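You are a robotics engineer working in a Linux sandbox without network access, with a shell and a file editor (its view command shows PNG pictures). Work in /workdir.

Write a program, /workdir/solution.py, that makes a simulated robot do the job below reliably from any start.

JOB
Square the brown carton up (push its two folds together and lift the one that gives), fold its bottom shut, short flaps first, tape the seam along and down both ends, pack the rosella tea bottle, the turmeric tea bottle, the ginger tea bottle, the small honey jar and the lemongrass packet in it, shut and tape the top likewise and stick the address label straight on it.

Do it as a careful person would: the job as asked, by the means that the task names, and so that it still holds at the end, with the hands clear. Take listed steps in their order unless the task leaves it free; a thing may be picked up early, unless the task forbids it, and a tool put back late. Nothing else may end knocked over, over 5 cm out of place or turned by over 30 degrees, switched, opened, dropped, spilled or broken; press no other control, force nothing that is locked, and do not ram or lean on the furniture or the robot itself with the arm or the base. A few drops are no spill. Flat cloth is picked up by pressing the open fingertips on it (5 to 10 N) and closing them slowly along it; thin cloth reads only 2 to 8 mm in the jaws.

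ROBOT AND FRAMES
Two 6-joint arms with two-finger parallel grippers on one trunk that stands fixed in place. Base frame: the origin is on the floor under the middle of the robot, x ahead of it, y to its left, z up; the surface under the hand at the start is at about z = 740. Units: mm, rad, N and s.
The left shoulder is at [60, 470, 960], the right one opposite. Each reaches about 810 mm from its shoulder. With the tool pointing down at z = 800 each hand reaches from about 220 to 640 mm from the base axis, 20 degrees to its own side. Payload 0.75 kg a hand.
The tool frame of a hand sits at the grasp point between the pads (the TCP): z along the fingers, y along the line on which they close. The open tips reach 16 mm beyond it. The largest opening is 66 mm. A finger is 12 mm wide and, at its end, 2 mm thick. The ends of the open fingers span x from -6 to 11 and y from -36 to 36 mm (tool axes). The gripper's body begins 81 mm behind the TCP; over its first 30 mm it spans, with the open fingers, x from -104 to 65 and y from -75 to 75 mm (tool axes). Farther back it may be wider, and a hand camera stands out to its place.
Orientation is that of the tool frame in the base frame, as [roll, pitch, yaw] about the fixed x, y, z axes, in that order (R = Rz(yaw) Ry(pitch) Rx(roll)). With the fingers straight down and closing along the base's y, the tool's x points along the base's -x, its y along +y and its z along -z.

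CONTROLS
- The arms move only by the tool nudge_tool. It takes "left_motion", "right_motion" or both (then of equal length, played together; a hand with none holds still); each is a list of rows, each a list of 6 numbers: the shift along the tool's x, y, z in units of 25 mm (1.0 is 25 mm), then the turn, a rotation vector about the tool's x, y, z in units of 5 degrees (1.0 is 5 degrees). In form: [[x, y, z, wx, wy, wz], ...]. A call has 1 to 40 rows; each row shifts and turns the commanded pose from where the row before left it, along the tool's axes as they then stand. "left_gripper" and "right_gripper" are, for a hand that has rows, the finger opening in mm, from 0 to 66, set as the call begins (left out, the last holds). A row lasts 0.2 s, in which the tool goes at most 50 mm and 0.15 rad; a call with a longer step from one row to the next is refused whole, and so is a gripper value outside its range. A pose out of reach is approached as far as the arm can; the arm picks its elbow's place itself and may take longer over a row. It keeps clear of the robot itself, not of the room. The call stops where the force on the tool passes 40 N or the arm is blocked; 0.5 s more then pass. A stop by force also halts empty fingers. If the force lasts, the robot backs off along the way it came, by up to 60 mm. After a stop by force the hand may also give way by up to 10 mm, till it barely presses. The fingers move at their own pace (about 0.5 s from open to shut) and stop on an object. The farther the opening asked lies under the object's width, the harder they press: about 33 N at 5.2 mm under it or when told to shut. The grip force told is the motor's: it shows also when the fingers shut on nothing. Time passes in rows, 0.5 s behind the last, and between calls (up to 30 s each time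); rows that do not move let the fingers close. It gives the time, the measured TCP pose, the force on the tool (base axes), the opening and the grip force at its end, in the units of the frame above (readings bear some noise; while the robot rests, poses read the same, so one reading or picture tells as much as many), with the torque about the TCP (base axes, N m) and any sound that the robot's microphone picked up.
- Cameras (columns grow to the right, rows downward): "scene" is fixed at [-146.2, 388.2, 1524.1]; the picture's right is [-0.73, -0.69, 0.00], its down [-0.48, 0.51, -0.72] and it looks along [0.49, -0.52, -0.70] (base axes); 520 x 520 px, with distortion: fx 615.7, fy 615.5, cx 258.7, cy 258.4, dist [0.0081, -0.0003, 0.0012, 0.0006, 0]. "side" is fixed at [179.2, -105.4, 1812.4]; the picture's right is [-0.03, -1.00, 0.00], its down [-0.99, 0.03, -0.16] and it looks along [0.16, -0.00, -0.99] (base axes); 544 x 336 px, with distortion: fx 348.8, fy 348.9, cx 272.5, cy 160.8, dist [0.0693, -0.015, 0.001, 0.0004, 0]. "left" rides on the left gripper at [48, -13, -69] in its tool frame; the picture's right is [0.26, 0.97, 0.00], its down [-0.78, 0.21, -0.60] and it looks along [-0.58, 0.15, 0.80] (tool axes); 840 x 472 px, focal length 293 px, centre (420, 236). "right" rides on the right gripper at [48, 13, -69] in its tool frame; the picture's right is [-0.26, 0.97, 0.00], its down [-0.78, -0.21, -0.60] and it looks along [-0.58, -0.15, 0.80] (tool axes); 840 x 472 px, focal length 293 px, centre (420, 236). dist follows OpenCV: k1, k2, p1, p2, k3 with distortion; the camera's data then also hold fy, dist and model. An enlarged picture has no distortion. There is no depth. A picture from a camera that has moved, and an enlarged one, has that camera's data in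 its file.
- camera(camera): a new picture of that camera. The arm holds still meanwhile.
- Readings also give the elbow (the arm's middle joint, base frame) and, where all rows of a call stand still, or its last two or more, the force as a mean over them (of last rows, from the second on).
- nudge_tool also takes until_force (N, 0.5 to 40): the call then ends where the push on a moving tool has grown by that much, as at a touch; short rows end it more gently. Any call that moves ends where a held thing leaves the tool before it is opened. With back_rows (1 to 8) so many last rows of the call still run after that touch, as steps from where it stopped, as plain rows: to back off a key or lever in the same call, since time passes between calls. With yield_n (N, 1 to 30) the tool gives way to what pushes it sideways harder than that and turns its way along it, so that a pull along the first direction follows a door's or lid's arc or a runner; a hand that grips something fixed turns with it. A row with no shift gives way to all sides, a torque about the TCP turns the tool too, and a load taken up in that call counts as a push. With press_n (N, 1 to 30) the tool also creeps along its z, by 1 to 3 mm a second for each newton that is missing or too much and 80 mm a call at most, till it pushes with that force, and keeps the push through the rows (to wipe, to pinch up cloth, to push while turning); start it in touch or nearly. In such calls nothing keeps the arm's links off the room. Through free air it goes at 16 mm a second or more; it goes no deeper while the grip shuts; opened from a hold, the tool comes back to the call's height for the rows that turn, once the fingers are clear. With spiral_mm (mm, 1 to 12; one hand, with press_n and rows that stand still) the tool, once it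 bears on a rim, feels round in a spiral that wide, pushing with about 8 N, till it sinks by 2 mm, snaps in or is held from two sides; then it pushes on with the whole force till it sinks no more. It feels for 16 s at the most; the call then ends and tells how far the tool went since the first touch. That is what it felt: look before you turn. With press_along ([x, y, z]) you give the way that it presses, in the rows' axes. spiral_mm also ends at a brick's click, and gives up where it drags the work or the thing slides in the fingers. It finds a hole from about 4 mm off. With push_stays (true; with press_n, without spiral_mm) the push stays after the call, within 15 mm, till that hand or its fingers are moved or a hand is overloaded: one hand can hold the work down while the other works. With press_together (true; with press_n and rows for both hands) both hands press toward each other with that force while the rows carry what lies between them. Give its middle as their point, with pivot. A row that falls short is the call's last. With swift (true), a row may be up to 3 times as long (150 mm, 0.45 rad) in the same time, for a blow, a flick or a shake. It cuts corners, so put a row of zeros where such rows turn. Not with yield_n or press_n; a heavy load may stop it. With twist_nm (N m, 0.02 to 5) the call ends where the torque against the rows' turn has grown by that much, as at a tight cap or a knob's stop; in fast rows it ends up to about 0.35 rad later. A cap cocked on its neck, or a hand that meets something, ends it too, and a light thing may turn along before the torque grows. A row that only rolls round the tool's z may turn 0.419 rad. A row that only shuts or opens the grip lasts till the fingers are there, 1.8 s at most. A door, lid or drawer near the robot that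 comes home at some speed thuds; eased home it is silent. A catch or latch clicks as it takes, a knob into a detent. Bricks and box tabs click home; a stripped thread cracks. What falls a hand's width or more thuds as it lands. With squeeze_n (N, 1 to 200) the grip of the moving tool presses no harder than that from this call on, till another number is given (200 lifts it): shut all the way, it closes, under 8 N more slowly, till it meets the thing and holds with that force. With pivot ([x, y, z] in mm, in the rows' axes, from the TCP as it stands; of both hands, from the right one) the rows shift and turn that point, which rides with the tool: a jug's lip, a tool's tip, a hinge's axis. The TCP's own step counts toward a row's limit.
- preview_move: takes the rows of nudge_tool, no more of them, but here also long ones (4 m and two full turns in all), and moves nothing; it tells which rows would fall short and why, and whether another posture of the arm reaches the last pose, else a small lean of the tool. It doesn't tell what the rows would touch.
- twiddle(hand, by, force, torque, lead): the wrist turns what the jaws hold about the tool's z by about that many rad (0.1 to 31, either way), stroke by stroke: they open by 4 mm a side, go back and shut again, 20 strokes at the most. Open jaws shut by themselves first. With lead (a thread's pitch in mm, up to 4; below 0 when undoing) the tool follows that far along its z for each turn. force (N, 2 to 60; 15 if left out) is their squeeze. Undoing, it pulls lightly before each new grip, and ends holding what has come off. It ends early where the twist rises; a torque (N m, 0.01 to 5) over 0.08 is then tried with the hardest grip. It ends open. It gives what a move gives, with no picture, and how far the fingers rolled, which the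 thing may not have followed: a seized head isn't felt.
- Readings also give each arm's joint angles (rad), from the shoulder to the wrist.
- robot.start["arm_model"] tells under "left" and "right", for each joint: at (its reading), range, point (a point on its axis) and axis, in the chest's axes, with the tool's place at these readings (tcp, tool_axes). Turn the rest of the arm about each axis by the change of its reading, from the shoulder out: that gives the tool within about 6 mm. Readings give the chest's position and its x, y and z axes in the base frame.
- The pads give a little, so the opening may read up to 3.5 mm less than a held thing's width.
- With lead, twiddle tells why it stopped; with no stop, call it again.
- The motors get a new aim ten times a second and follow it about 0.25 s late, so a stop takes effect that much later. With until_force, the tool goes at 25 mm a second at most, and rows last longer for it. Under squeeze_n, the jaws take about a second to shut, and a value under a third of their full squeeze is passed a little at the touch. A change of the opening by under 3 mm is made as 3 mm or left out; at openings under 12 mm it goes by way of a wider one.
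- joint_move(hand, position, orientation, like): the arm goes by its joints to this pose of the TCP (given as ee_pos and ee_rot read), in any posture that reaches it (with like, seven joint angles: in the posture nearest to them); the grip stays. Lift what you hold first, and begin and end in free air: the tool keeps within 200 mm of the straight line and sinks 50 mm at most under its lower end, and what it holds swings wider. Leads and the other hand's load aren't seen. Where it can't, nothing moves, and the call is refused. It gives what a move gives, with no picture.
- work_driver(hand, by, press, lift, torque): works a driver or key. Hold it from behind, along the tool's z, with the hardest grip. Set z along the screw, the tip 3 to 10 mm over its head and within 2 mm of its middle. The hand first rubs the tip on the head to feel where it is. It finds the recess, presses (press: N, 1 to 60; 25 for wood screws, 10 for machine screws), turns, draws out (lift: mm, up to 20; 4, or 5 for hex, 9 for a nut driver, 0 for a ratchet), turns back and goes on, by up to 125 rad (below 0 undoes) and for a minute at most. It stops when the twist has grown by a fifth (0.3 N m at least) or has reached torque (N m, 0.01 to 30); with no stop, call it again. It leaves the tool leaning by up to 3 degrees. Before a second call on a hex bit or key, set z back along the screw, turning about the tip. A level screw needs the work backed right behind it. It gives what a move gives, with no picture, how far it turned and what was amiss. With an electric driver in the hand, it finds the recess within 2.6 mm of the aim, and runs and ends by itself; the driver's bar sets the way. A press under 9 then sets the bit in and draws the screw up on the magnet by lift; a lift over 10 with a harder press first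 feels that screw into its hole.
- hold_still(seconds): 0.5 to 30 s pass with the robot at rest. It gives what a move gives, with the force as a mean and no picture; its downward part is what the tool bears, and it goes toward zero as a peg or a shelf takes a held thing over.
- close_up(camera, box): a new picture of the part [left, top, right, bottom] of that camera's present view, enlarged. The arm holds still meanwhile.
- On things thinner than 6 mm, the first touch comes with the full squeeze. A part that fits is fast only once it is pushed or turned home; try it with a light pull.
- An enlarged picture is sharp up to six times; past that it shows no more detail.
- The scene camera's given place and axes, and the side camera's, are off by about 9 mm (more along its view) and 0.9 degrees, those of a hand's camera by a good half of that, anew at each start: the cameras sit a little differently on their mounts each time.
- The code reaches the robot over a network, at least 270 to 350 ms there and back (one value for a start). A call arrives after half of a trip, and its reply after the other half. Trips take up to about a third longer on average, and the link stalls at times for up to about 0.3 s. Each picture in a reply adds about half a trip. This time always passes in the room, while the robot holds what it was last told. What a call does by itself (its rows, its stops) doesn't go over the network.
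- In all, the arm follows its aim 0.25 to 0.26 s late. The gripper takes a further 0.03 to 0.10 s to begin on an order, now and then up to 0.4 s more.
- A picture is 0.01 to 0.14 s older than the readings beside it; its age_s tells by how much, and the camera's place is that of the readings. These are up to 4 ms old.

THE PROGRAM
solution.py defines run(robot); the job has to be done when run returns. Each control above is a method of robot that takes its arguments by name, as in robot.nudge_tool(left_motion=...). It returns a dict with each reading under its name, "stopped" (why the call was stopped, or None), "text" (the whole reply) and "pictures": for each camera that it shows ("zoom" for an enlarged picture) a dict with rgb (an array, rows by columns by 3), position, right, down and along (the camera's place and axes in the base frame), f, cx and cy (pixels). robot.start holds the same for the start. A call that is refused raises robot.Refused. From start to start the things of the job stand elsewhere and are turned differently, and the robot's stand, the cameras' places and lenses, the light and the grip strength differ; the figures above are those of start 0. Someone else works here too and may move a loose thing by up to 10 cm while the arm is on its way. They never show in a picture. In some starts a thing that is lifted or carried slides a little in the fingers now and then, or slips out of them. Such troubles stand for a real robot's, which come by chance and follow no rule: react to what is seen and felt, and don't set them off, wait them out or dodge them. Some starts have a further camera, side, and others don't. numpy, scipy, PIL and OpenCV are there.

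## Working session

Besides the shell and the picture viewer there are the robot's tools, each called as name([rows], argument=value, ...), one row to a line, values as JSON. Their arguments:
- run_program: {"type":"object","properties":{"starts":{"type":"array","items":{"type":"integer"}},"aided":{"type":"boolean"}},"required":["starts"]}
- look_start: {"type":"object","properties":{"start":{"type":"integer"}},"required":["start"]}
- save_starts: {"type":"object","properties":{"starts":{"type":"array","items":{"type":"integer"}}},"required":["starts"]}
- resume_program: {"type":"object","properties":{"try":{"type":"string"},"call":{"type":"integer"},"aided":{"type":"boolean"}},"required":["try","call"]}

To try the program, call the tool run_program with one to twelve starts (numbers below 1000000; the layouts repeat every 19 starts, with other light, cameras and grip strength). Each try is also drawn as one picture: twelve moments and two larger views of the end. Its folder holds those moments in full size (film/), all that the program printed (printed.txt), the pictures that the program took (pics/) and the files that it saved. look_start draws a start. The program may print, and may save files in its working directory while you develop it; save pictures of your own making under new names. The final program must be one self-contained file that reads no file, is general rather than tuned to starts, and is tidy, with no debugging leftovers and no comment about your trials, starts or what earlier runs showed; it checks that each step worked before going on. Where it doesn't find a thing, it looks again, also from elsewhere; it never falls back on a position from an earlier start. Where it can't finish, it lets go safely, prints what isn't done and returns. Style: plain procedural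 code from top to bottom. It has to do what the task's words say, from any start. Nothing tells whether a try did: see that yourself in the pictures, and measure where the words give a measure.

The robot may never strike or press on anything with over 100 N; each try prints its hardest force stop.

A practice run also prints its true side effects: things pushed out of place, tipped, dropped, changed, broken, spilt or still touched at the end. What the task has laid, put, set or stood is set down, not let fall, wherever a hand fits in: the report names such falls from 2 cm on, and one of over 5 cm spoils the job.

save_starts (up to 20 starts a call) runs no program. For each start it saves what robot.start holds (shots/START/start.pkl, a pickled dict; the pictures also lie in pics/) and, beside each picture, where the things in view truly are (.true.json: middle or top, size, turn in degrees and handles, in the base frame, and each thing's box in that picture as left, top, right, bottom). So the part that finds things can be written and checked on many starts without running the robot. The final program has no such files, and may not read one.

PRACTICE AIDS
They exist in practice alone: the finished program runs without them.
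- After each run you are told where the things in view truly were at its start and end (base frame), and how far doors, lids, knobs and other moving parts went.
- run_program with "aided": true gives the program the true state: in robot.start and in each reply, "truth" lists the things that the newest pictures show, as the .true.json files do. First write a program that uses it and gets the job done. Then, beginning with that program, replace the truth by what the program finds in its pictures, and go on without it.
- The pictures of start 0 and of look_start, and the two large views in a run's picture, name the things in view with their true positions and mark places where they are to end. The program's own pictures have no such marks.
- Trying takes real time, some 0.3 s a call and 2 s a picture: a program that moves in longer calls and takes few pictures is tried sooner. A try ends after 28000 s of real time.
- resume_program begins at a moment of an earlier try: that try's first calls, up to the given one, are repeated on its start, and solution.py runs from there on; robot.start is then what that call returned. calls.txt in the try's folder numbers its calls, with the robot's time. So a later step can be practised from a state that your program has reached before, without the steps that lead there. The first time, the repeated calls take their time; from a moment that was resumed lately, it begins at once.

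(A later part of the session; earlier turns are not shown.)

```bash
cd /workdir/dev; ./lg 71 3 6 7 | cut -c1-220 | tail -120
```

```text
 true [33.8 -43.3 -98.] tilt 0
inside packet 0.78 [26.9 46.8]
 true [27.1 47.2 -101.] tilt 0
bottle [0.85, 0.8, 0.75, 0.45, 0.37]
jar []
packet []
berth bottle 1 2.1 [49. 2. -134.]
pack bottle 1 (289,98,68)
last look bottle 1 0.97 [-0.2 1.3] -0.0
took bottle 1 #615 t=1193 |r [289 99 841] e=[-1 -1 -4] F=[0 -1 6] g=32.6
held bottle 1 [1.3 3.2 -4.5] 0.77
 held off: before [0. 0.7 -2.3] after [-2.2 0.6 2.2] tilt 0 0.4 1.4
set 45 #622 t=1211 |r [364 -124 894] e=[-1 -1 -1] F=[1 1 2] g=29.2
set 12 #623 t=1212 |r [364 -124 861] e=[-1 -1 -1] F=[2 1 2] g=29.2
set -1.5 #624 t=1214 |r [365 -124 848] e=[0 -1 -1] F=[1 1 3] g=29.2
carton 0.50 #637 (349,-165,68) shear 4 flaps [-41 -31 1 2] | off [50. 140.7 5.5] yaw -0.7 th 87 [-33.2, -37.6, 0.1, -0.0]
inside jar 0.36 [34. -42.9]
 true [33.6 -43.4 -98.] tilt 0
inside packet 0.78 [27.1 47.]
 true [27.1 47.1 -101.] tilt 0
inside bottle 1 0.91 [48.1 -0.5]
 true [47.8 0.4 -79.] tilt 0
bottle [0.79, 0.79, 0.76, 0.46]
jar []
packet []
berth bottle 2 6.2 [-0. -4. -134.]
transfer bottle 2 (401,163,-0) -> (320,65,-90) lift 30 lean 0
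last look bottle 2 1.0 [-0.2 0.3] 0.0
took bottle 2 #648 t=1253 |l [400 163 842] e=[-1 0 -2] F=[-2 2 1] g=28.1
held bottle 2 [-0.5 -0.9 0.1] 0.56
 held off: before [0. -1.7 -0.7] after [0.6 -1.4 -0.8] tilt 0 0.3 0.8
set 12 #655 t=1265 |l [319 65 854] e=[-1 0 0] F=[0 -1 2] g=28.1
set -1.5 #656 t=1266 |l [320 64 843] e=[0 -1 2] F=[-1 0 7] g=28.1
 GOODS OFF turmeric [329. 57. 795.] tilt 0 off 12
bottle [0.81, 0.79, 0.76, 0.46]
jar []
packet []
berth bottle 2 6.2 [-0. -4. -134.]
pack bottle 2 (329,57,48)
last look bottle 2 0.8 [-0.1 0.8] -0.0
took bottle 2 #677 t=1300 |r [331 57 840] e=[0 -1 -5] F=[-2 -3 4] g=32.6
held bottle 2 [-1.9 -0.1 -4.8] 0.73
 held off: before [0.4 -0.5 -2.7] after [-0.8 -0.5 2.1] tilt 1 0.4 2.2
set 45 #684 t=1317 |r [354 -168 893] e=[-1 -1 -1] F=[0 2 2] g=28.1
set 12 #685 t=1319 |r [354 -167 861] e=[-1 0 0] F=[1 1 4] g=28.1
set -1.5 #686 t=1321 |r [354 -167 847] e=[-1 0 0] F=[2 1 2] g=28.1
carton 0.49 #699 (350,-165,68) shear 4 flaps [-41 -31 1 2] | off [51.1 140.1 5.5] yaw -0.6 th 87 [-33.2, -37.6, 0.1, -0.0]
inside jar 0.31 [35.2 -41.9]
 true [33.7 -42.6 -98.] tilt 0
inside packet 0.76 [27. 47.7]
 true [27.3 47.9 -101.] tilt 0
inside bottle 1 0.9 [47.9 0.4]
 true [48. 1.2 -79.] tilt 0
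inside bottle 2 0.9 [-0.2 -6.2]
 true [-0.1 -5.9 -79.] tilt 1
bottle [0.81, 0.78, 0.78]
jar []
packet []
berth bottle 3 7.7 [-47. 10. -134.]
transfer bottle 3 (343,283,-0) -> (335,65,90) lift 30 lean 0
last look bottle 3 0.99 [-0.3 0.3] 0.0
took bottle 3 #710 t=1358 |l [342 283 844] e=[0 -1 0] F=[3 -2 4] g=28.1
held bottle 3 [-9.4 -2. -1.8] 0.55
 held off: before [0.2 -0.9 -1.2] after [-4.3 3.5 0.8] tilt 1 0.2 9.4
set 12 #718 t=1370 |l [335 66 856] e=[0 2 -2] F=[1 -1 3] g=28.5
set -1.5 #719 t=1372 |l [335 65 846] e=[0 0 2] F=[1 1 7] g=28.5
 GOODS OFF ginger [326. 51. 795.] tilt 0 off 16
bottle [0.8, 0.78, 0.75]
jar []
packet []
berth bottle 3 7.7 [-47. 10. -134.]
transfer bottle 3 (327,51,-0) -> (335,65,-0) lift 30 lean 24
last look bottle 3 0.81 [-0. 1.3] 0.0
took bottle 3 #739 t=1406 |l [329 54 844] e=[1 0 0] F=[0 1 4] g=29.2
held bottle 3 [0.3 4.7 -0.8] 0.55
 held off: before [3.3 0.4 0.3] after [-1.2 0.2 1.1] tilt 0 0.2 0.5
set 12 #747 t=1416 |l [333 65 855] e=[0 0 -1] F=[2 -1 2] g=29.2
set -1.5 #748 t=1418 |l [333 64 844] e=[0 0 1] F=[1 -1 6] g=29.2
 GOODS OFF ginger [333. 62. 796.] tilt 0 off 3
bottle [0.81, 0.78, 0.77]
jar []
packet []
berth bottle 3 7.7 [-47. 10. -134.]
pack bottle 3 (334,62,48)
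last look bottle 3 0.88 [0.7 1.] -0.0
took bottle 3 #770 t=1452 |r [333 64 842] e=[-1 -1 -3] F=[1 2 6] g=31.4
held bottle 3 [0.6 -7.2 -9.2] 0.53
 held off: before [-0.4 1.2 -1.7] after [7.2 1.2 7.6] tilt 0 0.5 0.6
set 45 #777 t=1470 |r [321 -212 900] e=[-1 0 -1] F=[0 1 1] g=28.9
set 12 #778 t=1471 |r [321 -212 868] e=[0 0 0] F=[0 2 2] g=28.9
set -1.5 #779 t=1473 |r [321 -212 854] e=[0 -1 0] F=[1 1 2] g=28.9
carton 0.46 #792 (341,-183,75) shear 1 flaps [-41 -31 1 2] | off [39.7 147.4 5.5] yaw 2.5 th 87 [-32.8, -37.1, 0.1, -0.0]
inside jar 0.29 [30. -48.5]
 true [30. -47.2 -98.] tilt 0
inside packet 0.64 [33.3 42.3]
 true [32.9 43. -101.] tilt 0
inside bottle 1 0.9 [47.8 -4.4]
 true [47.9 -3.7 -79.] tilt 0
inside bottle 2 0.84 [47.9 -4.3]
 true [47.9 -3.7 -79.] tilt 0
inside bottle 3 0.92 [-14. -9.3]
 true [-14. -8.6 -79.] tilt 0
bottle []
jar [0.6, 0.13, 0.13]
packet []
bottle []
jar [0.52, 0.13, 0.11]
packet []
bottle []
jar [0.43, 0.12, 0.11]
packet []
bottle []
jar [0.51, 0.13, 0.13]
packet []
bottle []
jar [0.51, 0.13, 0.12]
packet []
FAILED the goods cannot be seen None
CRASH ['look_for_goods()', 'sought(find_goods, "goods", views_of([400, 80, 790], 330))', 'raise Trouble(f"the {what} cannot be seen")', '<run_path>.Trouble: the goods cannot be seen'] None
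END 812 1520
```

```bash
cd /workdir/dev; cat lib.py
```

```text
import math
import numpy as np
import cv2
from scipy.spatial.transform import Rotation as Rot

TABLE = 740.0
X, Y, Z = np.eye(3)
rad = math.radians
deg = math.degrees
G = {"cmd": {}, "aim": {}, "way": {}, "push": {}, "load": {"left": None, "right": None}, "now": None, "robot": None,
     "point": {"left": np.zeros(3), "right": np.zeros(3)},
     "wood": {}, "room": {}, "fixed": {}, "goods": {},
     "zero": {"left": np.zeros(6), "right": np.zeros(6)},
     "mount": {camera: np.zeros(6) for camera in ("left", "right", "scene", "side")}}
SHOULDER = {"left": np.array([60.0, 470.0, 960.0]), "right": np.array([60.0, -470.0, 960.0])}


class Trouble(Exception):
    pass


def unit(v):
    v = np.asarray(v, float)
    return v / np.linalg.norm(v)


def rotv(axis, angle):
    return Rot.from_rotvec(unit(axis) * angle).as_matrix()


def pose(p, R=None):
    T = np.eye(4)
    T[:3, 3] = p
    if R is not None:
        T[:3, :3] = R
    return T


def at(T, p):
    return np.asarray(p, float) @ T[:3, :3].T + T[:3, 3]


def raised(T, height):
    return shifted(T, Z * height)


def inv(T):
    return pose(-T[:3, :3].T @ T[:3, 3], T[:3, :3].T)


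def shifted(T, d):
    return pose(T[:3, 3] + np.asarray(d, float), T[:3, :3])


def axes(z, x):
    """Tool axes with the fingers along z and the camera's side toward x."""
    z = unit(z)
    x = unit(np.asarray(x, float) - np.dot(x, z) * z)
    return np.column_stack([x, np.cross(z, x), z])


def down(heading, lean=0.0):
    """Fingers down, the back of the hand toward heading, the tips leaning that way."""
    h = np.array([math.cos(heading), math.sin(heading), 0.0])
    return axes(-Z * math.cos(lean) + h * math.sin(lean), -h * math.cos(lean) - Z * math.sin(lean))


def blend(A, B, t):
    w = Rot.from_matrix(A[:3, :3].T @ B[:3, :3]).as_rotvec()
    return pose(A[:3, 3] + t * (B[:3, 3] - A[:3, 3]), A[:3, :3] @ Rot.from_rotvec(w * t).as_matrix())


def turn_between(A, B):
    return Rot.from_matrix(A[:3, :3].T @ B[:3, :3]).magnitude()


def Rx(a):
    c, s = math.cos(a), math.sin(a)
    return np.array([[1, 0, 0], [0, c, -s], [0, s, c]])


def Ry(a):
    c, s = math.cos(a), math.sin(a)
    return np.array([[c, 0, s], [0, 1, 0], [-s, 0, c]])


def Rz(a):
    c, s = math.cos(a), math.sin(a)
    return np.array([[c, -s, 0], [s, c, 0], [0, 0, 1]])


UPPER, FORE, HAND, BEND = 305.9, 300.0, 199.7, 0.1974
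LIMITS = np.array([[-3.054, 3.054], [-1.815, 1.221], [0.2, 3.106], [-3.054, 3.054], [-1.832, 2.199], [-3.054, 3.054]])
STIFFNESS = np.array([67.0, 200.0, 240.0, 80.0, 140.0, 10.0])
TOOL = np.array([[0, 0, 1], [0, 1, 0], [-1, 0, 0]], float)


def fk(hand, q):
    """Tool pose, elbow and wrist for the six joint angles."""
    s = -1 if hand == "left" else 1
    R = Rz(s * q[0])
    elbow = SHOULDER[hand] + R @ Ry(q[1] + BEND) @ Z * UPPER
    R = R @ Ry(q[1] + q[2] - math.pi / 2)
    wrist = elbow + R @ X * FORE
    R = R @ Rx(s * q[3]) @ Ry(q[4]) @ Rx(s * q[5])
    return pose(wrist + R @ X * HAND, R @ TOOL), elbow, wrist


def ik(hand, T, flip=False):
    """Joint angles (elbow up) for a tool pose, or None where the wrist cannot get there."""
    s = -1 if hand == "left" else 1
    w = T[:3, 3] - T[:3, 2] * HAND - SHOULDER[hand]
    d = np.linalg.norm(w)
    if not 60 < d < UPPER + FORE:
        return None
    heading = math.atan2(w[1], w[0])
    up = math.atan2(math.hypot(w[0], w[1]), w[2]) - math.acos((UPPER ** 2 + d * d - FORE ** 2) / (2 * UPPER * d))
    q1 = up - BEND
    q2 = math.pi - math.acos((UPPER ** 2 + FORE ** 2 - d * d) / (2 * UPPER * FORE)) + BEND
    M = (Rz(heading) @ Ry(q1 + q2 - math.pi / 2)).T @ T[:3, :3] @ TOOL.T
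    k = -1 if flip else 1
    q4 = k * math.acos(np.clip(M[0, 0], -1, 1))
    q3 = math.atan2(k * M[1, 0], -k * M[2, 0])
    q5 = math.atan2(k * M[0, 1], k * M[0, 2])
    return np.array([s * heading, q1, q2, s * q3, q4, s * q5])


def within(q, margin):
    return (q > LIMITS[:, 0] + margin).all() and (q < LIMITS[:, 1] - margin).all()


def follow(hand, poses, q, margin=0.02):
    """The joints along a path from q on, or None if it leaves their range or makes the wrist jump."""
    out = []
    for T in poses:
        options = [a for a in (ik(hand, T), ik(hand, T, True)) if a is not None]
        if not options:
            return None
        new = min(options, key=lambda a: np.abs(a - q).sum())
        if np.abs(new - q).max() > 1.2 or not within(new - G["zero"][hand], margin):
            G["why"] = (len(out), q.round(2).tolist(), new.round(2).tolist())
            return None
        q = new
        out.append(q)
    return np.array(out)


def read_joints(hand):
    return np.delete(np.array(G["now"][hand + "_joint angles"]), 2)


def read_tool(hand):
    now = G["now"]
    return pose(now[hand + "_ee_pos"], Rot.from_euler("xyz", now[hand + "_ee_rot"]).as_matrix())


def joints(hand):
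    return read_joints(hand) + G["zero"][hand]


def tool(hand):
    """Where the tool truly is: its reading, corrected by the joints' zeros."""
    return fk(hand, joints(hand))[0] @ inv(fk(hand, read_joints(hand))[0]) @ read_tool(hand)


def force(hand):
    return np.array(G["now"][hand + "_contact_force"])


def gap(hand):
    return G["now"][hand + "_finger_gap"]


def call(name, **args):
    try:
        reply = getattr(G["robot"], name)(**args)
    except G["robot"].Refused as why:
        raise Trouble(f"a call was refused ({why})")
    if "left_ee_pos" in reply:
        G["now"] = reply
    G["last"] = reply
    return reply


def jacobian(hand, q, point=(0, 0, 0)):
    """How a point that rides with the tool shifts (mm) and turns for each joint's turn."""
    T = fk(hand, q)[0]
    moved = [fk(hand, q + 1e-5 * e)[0] for e in np.eye(6)]
    return np.array([np.r_[at(M, point) - at(T, point), Rot.from_matrix(M[:3, :3] @ T[:3, :3].T).as_rotvec()] for M in moved]).T / 1e-5


def lag(hand, q, way):
    """How far the joints rest off their command, by sag and friction, after turning that way (-1 to 1)."""
    T, elbow, wrist = fk(hand, q)
    turn = q[0] * (-1 if hand == "left" else 1)
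    e, w, t = ((p - SHOULDER[hand]) @ [math.cos(turn), math.sin(turn), 0] for p in (elbow, wrist, T[:3, 3]))
    upper, fore = (0.5 * e + w + 0.3 * t) / 1.8, (w + 0.4 * t) / 1.4 - e
    sag = np.array([0, 52e-6 * upper, 24e-6 * fore, 0, 0, 0])
    friction = np.array([0.0025, 38e-6 * abs(upper), 24e-6 * abs(fore), 0.002, 0.0035, 0.001])
    return sag - friction * way


def give(hand, q, push):
    """The joints' lead that makes the tool push with that force (N), its load's weight borne."""
    torque = jacobian(hand, q, G["point"][hand])[:3].T @ push if np.any(push) else np.zeros(6)
    if G["load"][hand]:
        weight, point = G["load"][hand]
        torque += jacobian(hand, q, point)[2] * weight
    return torque / 1000 / STIFFNESS


def count(a, b, step, turn):
    return max(1, math.ceil(np.linalg.norm(b[:3, 3] - a[:3, 3]) / step), math.ceil(turn_between(a, b) / turn))


def rows(start, poses):
    out = []
    for T in poses:
        D = inv(start) @ T
        out.append([float(v) for v in np.r_[D[:3, 3] / 25, Rot.from_matrix(D[:3, :3]).as_rotvec() / rad(5)]])
        start = T
    return out


def per_hand(value, hand, default=None):
    return value.get(hand, default) if isinstance(value, dict) else default if value is None else value


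def move(left=None, right=None, step=25.0, turn=0.11, grip=None, push=None, rest=0, **options):
    """Straight moves through the given poses; two hands' lists are played side by side.

    The commands lead the poses by the joints' sag and friction and by what the push at the end takes."""
    goals = {h: g if isinstance(g, list) else [g] for h, g in (("left", left), ("right", right)) if g is not None}
    poses = {h: [G["aim"][h]] for h in goals}
    for i in range(max(len(g) for g in goals.values())):
        ends = {h: (poses[h][-1], g[min(i, len(g) - 1)]) for h, g in goals.items()}
        n = max(count(a, b, step, turn) for a, b in ends.values())
        for h, (a, b) in ends.items():
            poses[h] += [blend(a, b, (k + 1) / n) for k in range(n)]
    plan = {}
    for h in goals:
        qs = follow(h, poses[h] + [poses[h][-1]] * rest, joints(h))
        if qs is None:
            raise Trouble(f"the {h} hand cannot reach {np.round(poses[h][-1][:3, 3])}")
        way, before, after = G["way"][h], G["push"][h], np.array(per_hand(push, h, np.zeros(3)), float)
        plan[h] = []
        for k in range(1, len(qs)):
            way = np.clip(way + (qs[k] - qs[k - 1]) / 0.001, -1, 1)
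            now = before + (after - before) * min(1, k / min(3, len(qs) - 1))
            q = qs[k] - lag(h, qs[k], way) + give(h, qs[k], now) - G["zero"][h]
            plan[h].append((fk(h, q)[0], fk(h, qs[k])[0], way, now))
    for i in range(0, len(plan[h]), 40):
        args = dict(options)
        for h in plan:
            args[h + "_motion"] = rows(G["cmd"][h], [p[0] for p in plan[h][i:i + 40]])
            if per_hand(grip, h) is not None:
                args[h + "_gripper"] = float(per_hand(grip, h))
        reply = call("nudge_tool", **args)
        stopped = reply["stopped"] or next((k for k in reply if "out of reach" in k), None)
        if stopped:
            forget()
            raise Trouble(f"a move was stopped ({stopped})")
        for h in plan:
            G["cmd"][h], G["aim"][h], G["way"][h], G["push"][h] = plan[h][i:i + 40][-1]


def forget():
    """After a stop the commands are those under which the hands rest where they are."""
    for h in SHOULDER:
        q, still = joints(h), np.zeros(6)
        G["cmd"][h] = fk(h, q - lag(h, q, still) + give(h, q, np.zeros(3)) - G["zero"][h])[0]
        G["aim"][h], G["way"][h], G["push"][h] = tool(h), still, np.zeros(3)


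def mv(hand, goal, **options):
    move(**{hand: goal}, **options)


def rel(hand, shift, **options):
    mv(hand, shifted(G["aim"][hand], shift), **options)


def between(hand, A, B, n=10):
    """Poses from A to B with the joints turning evenly."""
    a, b = ik(hand, A), ik(hand, B)
    return [A, B] if a is None or b is None else [fk(hand, q)[0] for q in np.linspace(a, b, n + 1)]


def settle(hand, T, mask=(1, 1, 1), tolerance=1.0):
    """Go to a pose and correct the aim by the readings; returns the aim's offset."""
    offset = np.zeros(3)
    for _ in range(3):
        mv(hand, shifted(T, offset), step=6)
        miss = (T[:3, 3] - tool(hand)[:3, 3]) * mask
        if np.abs(miss).max() < tolerance:
            break
        offset += miss
    return offset


def swing(hand, goal):
    """Turn the joints to these angles; this also ties the arm's command to a known pose."""
    way = np.clip((goal - joints(hand)) / 0.005, -1, 1)
    q = goal - lag(hand, goal, way) + give(hand, goal, np.zeros(3)) - G["zero"][hand]
    T, C = fk(hand, goal)[0], fk(hand, q)[0]
    reply = call("joint_move", hand=hand, position=[float(v) for v in C[:3, 3]],
                 orientation=[float(v) for v in Rot.from_matrix(C[:3, :3]).as_euler("xyz")],
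                 like=[float(v) for v in np.insert(q, 2, 0)])
    if reply["stopped"]:
        forget()
        raise Trouble(f"a move was stopped ({reply['stopped']})")
    G["cmd"][hand], G["aim"][hand], G["way"][hand], G["push"][hand] = C, T, way, np.zeros(3)


def begin(robot):
    G["robot"] = robot
    G["now"] = G["last"] = robot.start
    if "left_ee_pos" not in robot.start:
        call("hold_still", seconds=0.5)
    forget()
```

```bash
cd /workdir/dev; cat s1.py
```

```text
TOUR = {
    "left": [
        (0.68, -0.02, 1.79, 0, 1.37, 0.16), (1.12, 0.3, 0.87, 0.07, 2.04, 0.69), (-0.26, 0.4, 1.69, 0.63, 1.96, -0.51),
        (1.22, 0.1, 0.98, -0.69, 1.53, -2.04), (1.07, 0.07, 2.42, -1.96, 0.99, 0.02), (0.84, 0.75, 0.78, -0.29, 1.87, -1.54),
        (0.96, 0.26, 1.87, -0.58, 0.39, -1.32), (0.68, -0.45, 2.53, 0.41, 0.43, -1.86), (-0.51, -0.35, 2.54, 1.03, 0.96, -2.21),
        (-0.51, 0.25, 2.14, 0.76, 1.8, -2.19), (-0.28, 0.46, 1.74, 1.08, 1.59, -1.65), (0.39, -0.24, 2.44, 1.7, 1.16, -0.75),
        (0.98, 0.13, 2.01, 0.9, 0.49, 0.06), (0.55, -0.77, 2.46, 1.4, 0.55, 0.25), (0.8, 0.26, 2.02, 1.68, 0.51, -0.47),
        (-0.59, -0.4, 2.54, 1.09, 1.65, 0.91), (-0.28, -0.21, 2.68, 1.83, 0.6, 1.63), (1.17, -0.15, 1.43, -0.42, 1.12, 2.44),
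        (0.42, 0.66, 0.68, 1.16, 1.83, 1.59)],
    "right": [
        (0.68, -0.02, 1.79, 0, 1.37, 0.16), (1.2, 0.17, 1, -0.45, 1.93, 0.12), (1.07, 0.03, 2.05, -1.82, 0.54, -1.25),
        (1.22, 0.36, 1.58, -0.69, 1.35, -0.95), (-0.3, 0.47, 1.44, 0.62, 1.98, -1.09), (-0.54, -0.68, 2.5, 0.55, 0.89, -1.82),
        (-0.34, -0.64, 1.97, 0.75, 1.42, -2.53), (1.16, 0.24, 0.83, -0.76, 1.53, -1.84), (1.16, 0.46, 0.74, -1.01, 1.97, -1.91),
        (-0.8, -0.09, 2.57, 1, 1.52, -0.68), (-0.7, -0.08, 2.64, 1.38, 1.49, -0.31), (-0.7, -0.48, 2.26, 1.06, 1.76, 0.57),
        (0.61, 0.37, 1.85, 1.62, 0.62, 0.03), (0.68, -0.51, 2.28, 1.46, 0.35, 0.96), (-0.7, -0.2, 2.5, 0.9, 1.15, 2.37),
        (0.83, -0.58, 2.36, 0.04, 0.78, 1.68), (0.85, 0.11, 2.09, -0.89, 0.34, 2.59), (0.51, -0.62, 2.02, 0.69, 0.76, 1.08),
        (0.09, 0.36, 0.77, 1.4, 1.92, 1.84)],
}
LOOKOUTS = [("right", pose([400, -600, 1020], down(rad(80), rad(-10)))), ("left", pose([330, 130, 1080], down(rad(-50), rad(-10)))),
            ("right", pose([330, -170, 1130], down(rad(50), rad(10)))), ("left", pose([400, 300, 1040], down(rad(-20), rad(-15))))]


def views_of(point, radius, hands=SHOULDER):
    return [close_view(camera, point, radius) for camera in G["fixed"]] + [picture(hand) for hand in hands]


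def calibrate():
    """Show the hands' cameras the table from many postures and correct the arms' readings by them."""
    furnish(175, 560)
    G["room"]["unknown"] = [solid(np.eye(4), (0, 900), (-900, 600), (TABLE, 870))]
    for hand in SHOULDER if tool("left")[1, 3] < -tool("right")[1, 3] else ("right", "left"):
        go(hand, fk(hand, TOUR[hand][0])[0], 66)
    views = []
    for stop in zip(*TOUR.values()):
        move(*[between(hand, G["aim"][hand], fk(hand, q)[0], 30)[1:] for hand, q in zip(TOUR, stop)], step=36, turn=0.12)
        views += [picture(hand) for hand in SHOULDER]
    go(*LOOKOUTS[0])
    views.append(picture("right"))
    rest()
    for camera in ("scene", "side"):
        try:
            views.append(picture(camera))
            G["fixed"][camera] = views[-1]
        except Trouble:
            pass
    views += views_of([650, -200, 850], 300) + views_of([400, 50, 770], 300, ()) + views_of([380, -400, 750], 300, ())
    agreeing = adjust(views)
    note("calibrated", agreeing, {h: np.degrees(z).round(1) for h, z in G["zero"].items()})  #D
    if agreeing < 300:
        raise Trouble("the cameras' pictures do not agree")
    G["aim"] = {hand: tool(hand) for hand in SHOULDER}
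    learn_wood(views)
    find_table(views)
    return views


def sought(finder, what, views):
    """What a finder makes of the views; where it finds nothing, the hands look from elsewhere too."""
    for hand, lookout in LOOKOUTS + [(None, None)]:
        found = finder(views)
        keep(what, views)  #D
        if found is not None:
            rest()
            return found
        if hand:
            rest(*[h for h in SHOULDER if h != hand])
            go(hand, lookout, 66)
            views = views + [picture(hand)]
    raise Trouble(f"the {what} cannot be seen")


def survey():
    views = calibrate()
    G["goods"] = dict.fromkeys(["jar", "packet", "bottle 1", "bottle 2", "bottle 3"])
    G["gun"], G["label"] = sought(find_gun, "tape gun", views), sought(find_label, "label", views)
    G["flat"] = sought(find_flat, "flat carton", views)
    sought(find_goods, "goods", views)
    del G["room"]["unknown"]
    G["work"] = pose([max(355, G["table"]["near"] + 105), -160, TABLE], Rz(rad(68)))
    fit_frame()  #D


def look_for_goods():
    rest()
    sought(find_goods, "goods", views_of([400, 80, 790], 330))
    audit_goods()  #D


def kind_of(name):
    return GOODS[name.split()[0]]


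def good_balls(name):
    """Balls that cover a good, in its own frame."""
    good = kind_of(name)
    r = good["radius"] or 27
    return np.array([(x, 0, z, r) for x in (-good["half"][0] / 2, good["half"][0] / 2) for z in np.linspace(r - 4, good["height"] - r, 4)])


def opening_for(name):
    return min(65, kind_of(name)["width"] + 19)


def grips(hand, name, depth, leans=(0, 12, 24, 36, 48), T=None, without=()):
    """Poses in which the hand can take a good by its top, the best first."""
    T, solids, found = G["goods"][name] if T is None else T, obstacles(name, "table", *without), []
    radial = bearing(hand, T[:3, 3])
    for heading in heading_of(T) + np.array([0, math.pi]) if name == "packet" else radial + np.radians(np.arange(-120, 121, 15)):
        for lean in leans:
            P = pose(T[:3, 3] + Z * (kind_of(name)["height"] - depth), down(heading, rad(lean)))
            room = room_for(hand, [raised(P, h) for h in (0, 20, 45, 80)], opening_for(name), solids)
            if room > 4:
                found.append((abs(wrapped(heading - radial)) * 2 + lean / 8 - min(room, 18), P))
    return [P for _, P in sorted(found, key=lambda f: f[0])]


def take(hand, name, P):
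    """Close on a good after a last look at it; returns the hand's pose in the good's frame."""
    T, good, kind = G["goods"][name], kind_of(name), name.split()[0]
    above = TABLE + good["height"] + 26 - P[2, 3]
    go(hand, raised(P, 80), opening_for(name))
    offset = settle(hand, raised(P, above), (1, 1, 0), 1.5)
    view = picture(hand)
    score, seen = spots_of([view], kind, *(T[:2, 3:] + [-64, 64]), 1)[0]
    seen = pinned([view], kind, seen)
    shift, turn = seen[:3, 3] - T[:3, 3], wrapped(heading_of(seen) - heading_of(T), math.pi) * (kind == "packet")
    note("last look", name, round(score, 2), shift[:2], round(deg(turn), 1)); keep("last " + name, [view])  #D
    if score < 0.3 or np.linalg.norm(shift) > 7 or abs(turn) > rad(8):
        raise Trouble(f"the {kind} is not where it was")
    T, P = nudged(T, [*shift[:2], deg(turn)]), nudged(T, [*shift[:2], deg(turn)]) @ inv(T) @ P
    mv(hand, [raised(shifted(P, offset), above - 6), shifted(P, offset)], step=6)
    rel(hand, [0, 0, 0], grip=0, rest=6, squeeze_n=22)
    st("took " + name, [hand])  #D
    if not holds(hand, name):
        set_grip(hand, opening_for(name))
        raise Trouble(f"the {kind} is not in the jaws")
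    return inv(T) @ tool(hand)


def holds(hand, name):
    return abs(gap(hand) - kind_of(name)["width"]) < 6


def gauge_good(hand, name, D):
    """The hand's pose in the frame of the good that it carries, measured anew."""
    T, good = tool(hand) @ inv(D), kind_of(name)
    views = views_of(at(T, [0, 0, good["height"] / 2]), 110, [hand]) if holds(hand, name) else []
    keep("held " + name, views); KEPT[-1]["T"] = T  #D

    def hanging(x):
        return T @ pose(D[:3, 3] + [x[1], 0, x[2]], rotv(D[:3, 1], rad(x[0]))) @ pose(-D[:3, 3])

    x, score = fit(views, lambda x: [at(hanging(x), part) for part in [good["top"], *good["body"]]], (8, 8, 10)) if views else (0, 0)
    note("held", name, x, round(score, 2)); audit_held(name, T, hanging(x) if views else T)  #D
    if not holds(hand, name):
        raise Trouble(f"the {name.split()[0]} slipped from the jaws")
    return inv(hanging(x)) @ tool(hand) if score > 0.4 else D


def set_down(hand, Q, opening):
    """Lower what the hand holds till it stands, open gently and rise off it."""
    Q = shifted(Q, settle(hand, pose([*Q[:2, 3], G["aim"][hand][2, 3] - 6], Q[:3, :3]), (1, 1, 0), 1.5))
    for height, step in ((45, 12), (12, 8), (-1.5, 3)):
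        if G["aim"][hand][2, 3] > Q[2, 3] + height:
            mv(hand, raised(Q, height), step=step)
            st(f"set {height}", [hand])  #D
            if tool(hand)[2, 3] > Q[2, 3] + height + 9:
                raise Trouble("something is in the way of setting down")
    width = gap(hand)
    rel(hand, [0, 0, 0], grip=0, rest=4, squeeze_n=3)
    set_grip(hand, min(66, width + 5))
    set_grip(hand, opening)
    mv(hand, raised(Q, 40), step=8)


def carry(hand, name, P, path, spot, opening):
    """Take a good in pose P, carry it along a path and stand it on a spot; if that fails, it is put back."""
    T, D = G["goods"][name], take(hand, name, P)
    try:
        mv(hand, path[0], step=10)
        mv(hand, path[1:], step=15)
        set_down(hand, spot @ gauge_good(hand, name, D), opening)
    except Trouble:
        st("trouble", [hand]); audit_goods(True)  #D
        nearest = int(np.argmin([np.linalg.norm((C - tool(hand))[:3, 3] * [1, 1, 0.3]) for C in path]))
        mv(hand, path[nearest::-1], step=12)
        if holds(hand, name):
            set_down(hand, T @ gauge_good(hand, name, D), opening_for(name))
        raise
    rel(hand, [0, 0, max(80, (path[-1] - spot @ D)[2, 3] - kind_of(name)["height"]) - 40], step=12)


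def carry_path(hand, name, P, spot):
    """The lowest free way on which a good, held in pose P, gets over a spot; None if there is none."""
    T, solids, width = G["goods"][name], obstacles(name, "table"), kind_of(name)["width"]
    Q, load = spot @ inv(T) @ P, carried(inv(P) @ T, good_balls(name))
    if room_for(hand, [raised(Q, h) for h in (0, 20, 45, 80)], opening_for(name), solids) < 6:
        return None
    need = min(15, room_for(hand, [P], width, solids, load) - 2, room_for(hand, [Q], width, solids, load) - 2)
    for lift in (30, 90, 135):
        path = between(hand, raised(P, lift), raised(Q, lift), 12)
        if room_for(hand, [raised(P, lift / 2)] + path + [raised(Q, lift / 2)], width, solids, load) > need:
            return path
    return None


def transfer_plan(name, spots):
    for P in grips("left", name, 7)[:12]:
        for spot in spots:
            path = carry_path("left", name, P, spot)
            if path:
                return P, path, spot
    return None


def transfer(name, spots):
    """The left hand stands a good on the first of the spots that it can take it to."""
    plan = transfer_plan(name, spots)
    if plan is None:
        raise Trouble(f"no way is free for the {name.split()[0]}")
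    note("transfer", name, show_frame(G["goods"][name]), "->", show_frame(plan[2]), "lift", round(plan[1][0][2, 3] - plan[0][2, 3]), "lean", round(deg(math.acos(-plan[0][2, 2]))))  #D
    carry("left", name, *plan, opening_for(name))
    stand_good(name, plan[2])
    audit_goods(True)  #D


def free_spots(name, xs, ys, cost, busy):
    """Frames, the cheapest first, in which a good would stand clear of the other things and of the busy balls."""
    solids, T, found = obstacles(name, "table"), G["goods"][name], []
    points = grid(xs, ys, TABLE, 15).reshape(-1, 3)
    for p in points[on_table(points, 45)]:
        column = np.array([(*p[:2], TABLE + z, 44 if name == "packet" else 25) for z in (25, 55, 85)])
        room = distance(column, solids)
        if room > 15 and not in_the_way(name, pose(p), busy, 22 + 22 * (name == "packet")):
            found.append((cost(p) - min(room, 50), p))
    turns = np.radians([0, 45, -45, 90, -90])
    return [pose(p, Rz(turn) @ T[:3, :3]) for _, p in sorted(found, key=lambda f: f[0])[:40] for turn in turns]


def in_the_way(name, T, busy, margin):
    good = kind_of(name)
    (a, b), r = good["half"], good["radius"]
    return len(busy) > 0 and distance(busy, [solid(T, (-a, a), (-b, b), (0, good["height"] - 0.65 * r), r)]) < margin


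def first_to_move(name):
    """The good itself if the left hand gets at it, else the one that keeps the hand from it."""
    near = sorted(G["goods"], key=lambda n: np.linalg.norm(G["goods"][n][:3, 3] - G["goods"][name][:3, 3]))
    free = [n for n in near if grips("left", n, 7)]
    return next((n for n in free if grips("left", name, 7, without=[n])), (free + near)[0])


def make_room(busy):
    """Stand the goods that are in the way of the coming moves aside."""
    for _ in range(12):
        names = [name for name, T in G["goods"].items() if in_the_way(name, T, busy, 14)]
        if not names:
            return
        name = first_to_move(max(names, key=lambda n: G["goods"][n][1, 3] + 1000 * bool(grips("left", n, 7))))
        start = G["goods"][name][:3, 3]
        try:
            transfer(name, free_spots(name, (200, 600), (60, 440), lambda p: 0.08 * np.linalg.norm(p - start), busy))
            if len(names) > 1:
                continue
        except Trouble as why:
            note("TROUBLE", why)  #D
            withdraw("left")
        look_for_goods()
    raise Trouble("the goods cannot be stood aside")
```

```bash
cd /workdir/dev; cat s5.py
```

```text
# Where a good goes in the rim's frame (x, y, floor), and the hand's headings, lean and tilt there (degrees).
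BERTHS = {
    "jar": (31, -47, -130.5, (-30, -45), 27, 0),
    "packet": (26, 49, -128, (0,), 20, 12),
    "bottle 1": (49, 0, -134, (0, -15, 15), 18, 0),
    "bottle 2": (0, 0, -134, (-30, -45, -15), 6, 0),
    "bottle 3": (-49, 0, -134, (180, 165, 195), 18, 0),
}


def roll_pose(C, turn, back=0):
    """The right hand's open fingertips astride the axis about which the carton is turned over."""
    angle = -rad(turn + 40)
    return C @ tip_at([-78.5 - back, 0, 0], Rx(angle) @ Ry(rad(12) * math.cos(angle)) @ axes(X, Z), (2, 0, 15))


def clamp(stations, back=0, squeeze=8, **options):
    """Take both hands, with the carton between them, through stations (frame on its axis, turn)."""
    push = stations[-1][0][:3, 0] * squeeze
    move([pivot_pose(C, back) for C, _ in stations], [roll_pose(C, turn, back) for C, turn in stations], push={"left": -push, "right": push}, **options)
    width = (at(tool("left"), (2, 0, 15)) - at(tool("right"), (2, 0, 15))) @ stations[-1][0][:3, 0]
    st(f"clamp {stations[-1][1]} width {width:.0f}"); spy()  #D
    if squeeze and not 145 < width < 172:
        raise Trouble("the carton is not between the hands")


def roll_over():
    """Lift the carton between both hands, roll it half round and set it on its bottom at the work place."""
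    C, high, low = raised(G["carton"]["B"], -92), raised(G["work"], 185), raised(G["work"], 96)
    go("right", raised(roll_pose(C, 0, 18), 80), 66, True)
    go("left", raised(pivot_pose(C, 40), 100), 0)
    clamp([(C, 0)], 14, 0, step=15)
    clamp([(C, 0)], 1, 0, step=6)
    clamp([(C, 0)], rest=4)
    clamp([(raised(C, 30), 0), (high, 0)], step=12)
    for turn in (0, 60, 120):
        clamp([(high, turn + more) for more in range(10, 61, 10)], turn=0.08)
    clamp([(raised(low, 18), 180)], step=15)
    clamp([(low, 180)], step=5)
    clamp([(low, 180)], 0, 0, rest=3)
    clamp([(low, 180)], 20, 0, step=8)
    clamp([(raised(low, 180), 180)], 35, 0)


def turn_over():
    for _ in range(3):
        try:
            roll_over()
            place_carton(B=raised(G["work"], STILTS))
        except Trouble as why:
            note("TROUBLE", why)  #D
            withdraw(*SIDES)
        rest("left")
        before = dict(G["carton"])
        if tape_shares(views_from_above((1, -1), 85))[0] < 0.4:
            place_carton(B=raised(before["B"], UPRIGHT - STILTS), shear=-before["shear"], flaps=[0, 0, 0, 0], depth=UPRIGHT)
            return look_at_carton(20, 20)
        look_at_carton(25)
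    raise Trouble("the carton does not turn over")


def berth_for(name):
    """The frame in the carton, near its berth, in which a good and the hand that sets it down have the most room."""
    x, y, floor, headings, lean, tilt = BERTHS[name]
    B, good, best = G["carton"]["B"], kind_of(name), (-2000, None)
    solids, D = obstacles(name, "table", "inside"), pose([0, 0, good["height"] - 6], down(0, rad(lean)))
    body = np.array([(0, 0, z, good["radius"]) for z in (25, 45, 65)]) if name.startswith("bottle") else None
    later = [solid(B @ pose(BERTHS[n][:3]), (0, 0), (0, 0), (0, 90), 20) for n in G["goods"] if n != name]
    for heading in headings:
        for dx, dy, _ in grid((-6, 7), (-12, 13), 0, 2).reshape(-1, 3) if body is not None else [(0, 0, 0)]:
            S = B @ pose([x + dx, y + dy, floor], Rx(rad(tilt)) @ Rz(rad(heading)))
            room = 9 if body is None else distance(carried(S, body), solids + later) - 0.3 * abs(dx) - 0.1 * abs(dy)
            if room > best[0]:
                hand = room_for("right", [raised(S @ D, h) for h in (0, 30, 60, 90)], good["width"] + 10, solids)
                best = max(best, (min(room, hand), S), key=lambda b: b[0])
    note("berth", name, round(best[0], 1), at(inv(B), best[1][:3, 3]))  #D
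    return best[1], D


def packing_plan(name, T, S, D):
    """The right hand's grip on a good that stands in frame T and its free way up and over the berth S; None if there is none."""
    solids, width, lean = obstacles(name, "table"), kind_of(name)["width"], BERTHS[name][4]
    top, load = G["carton"]["B"][2, 3] + 88, carried(inv(D), good_balls(name))
    over = raised(S @ D, top - S[2, 3])
    for P in grips("right", name, 6, (lean,), T)[:6]:
        for more in (0, 8, 16, 24):
            up = raised(P @ pose([0, 0, 0], Ry(rad(-more))), top - TABLE)
            path = between("right", raised(P, 60), up, 4) + between("right", up, over, 14)[1:]
            if room_for("right", path, width, solids, load) > 6:
                return P, path
    return None


def hand_over_spots(name, S, D):
    """Free spots from which the right hand can pack a good."""
    middle = at(G["carton"]["B"], [190, 110, 0])
    spots = free_spots(name, (215, 480), (-10, 140), lambda p: 0.5 * np.linalg.norm((p - middle)[:2]), [])
    if name == "packet":
        spots = [pose(T[:3, 3], Rz(bearing("right", T[:3, 3]) + rad(turn))) for T in spots[::5] for turn in (0, 20, -20)]
    found = []
    for T in spots if name == "packet" else spots[::5]:
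        if len(found) < 40 and packing_plan(name, T, S, D):
            found += [T] if name == "packet" else [pose(T[:3, 3], Rz(rad(turn)) @ T[:3, :3]) for turn in (0, -45, 45, -90, 90)]
    return found + [T @ pose([0, 0, 0], Rz(math.pi)) for T in found if name == "packet"]


def rename(a, b):
    """Swap the names of two bottles."""
    A, B = G["goods"][a], G["goods"][b]
    stand_good(a, B)
    stand_good(b, A)


def pack_good(name):
    """One step toward packing a good: it is put in, brought to the right hand, or what hinders that is stood aside."""
    S, D = berth_for(name)
    alike = [n for n in G["goods"] if n.split()[0] == name.split()[0]]
    rename(name, min(alike, key=lambda n: G["goods"][n][1, 3] - 1000 * bool(grips("left", n, 7) or grips("right", n, 6, (BERTHS[name][4],)))))
    plan = packing_plan(name, G["goods"][name], S, D)
    if plan:
        rest("left")
        P, path = plan
        G["goods"][name] = pose(G["goods"][name][:3, 3], P[:3, :3] @ D[:3, :3].T)
        note("pack", name, show_frame(G["goods"][name]))  #D
        carry("right", name, P, path, S, 66 if name == "packet" else kind_of(name)["width"] + 9)
        stand_good(name, pose(S[:3, 3], Rz(heading_of(S))))
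        G["packed"][name] = G["goods"].pop(name)
        return look_inside()
    rest("right")
    spots, first = hand_over_spots(name, S, D), first_to_move(name)
    if first == name and not transfer_plan(name, spots):
        first = min(G["goods"], key=lambda n: np.linalg.norm(G["goods"][n][:3, 3] - [300, 60, TABLE]) + 1000 * (n == name))
        first = first_to_move(first)
    elif first == name:
        return transfer(name, spots)
    transfer(first, free_spots(first, (200, 600), (190, 440), lambda p: -0.1 * np.linalg.norm(p - G["goods"][name][:3, 3]), []))


def look_inside():
    """Measure the carton and the goods in it; one that is not seen there has to be sought and packed again."""
    views, B = look_at_carton(10, out=60), G["carton"]["B"]
    for name, T in list(G["packed"].items()):
        score, seen = spots_of(views[:2], name.split()[0], *(T[:2, 3:] + [-44, 45]), 1, T[2, 3])[0]
        seen = pinned(views[:2], name.split()[0], pose([*seen[:2, 3], T[2, 3]], seen[:3, :3]))
        note("inside", name, round(score, 2), at(inv(B), seen[:3, 3])[:2]); audit_packed(name, seen)  #D
        stand_good(name, seen)
        if score > 0.3:
            G["packed"][name] = G["goods"].pop(name)
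        else:
            del G["packed"][name]


def pack():
    """Spread the long flaps and pack the goods, the low ones first."""
    G["packed"] = {}
    for peak in (76, 84):
        if max(G["carton"]["flaps"][:2]) > -22:
            spread_flaps(peak)
            rest("left")
            look_at_carton(12, 25)
    for _ in range(25):
        if not G["goods"]:
            return
        look_for_goods()
        try:
            pack_good(min(G["goods"], key=list(BERTHS).index))
        except Trouble as why:
            note("TROUBLE", why)  #D
            withdraw(*[hand for hand in SIDES if tool(hand)[2, 3] < 960])
            look_inside()
    raise Trouble("the goods cannot all be packed")
```

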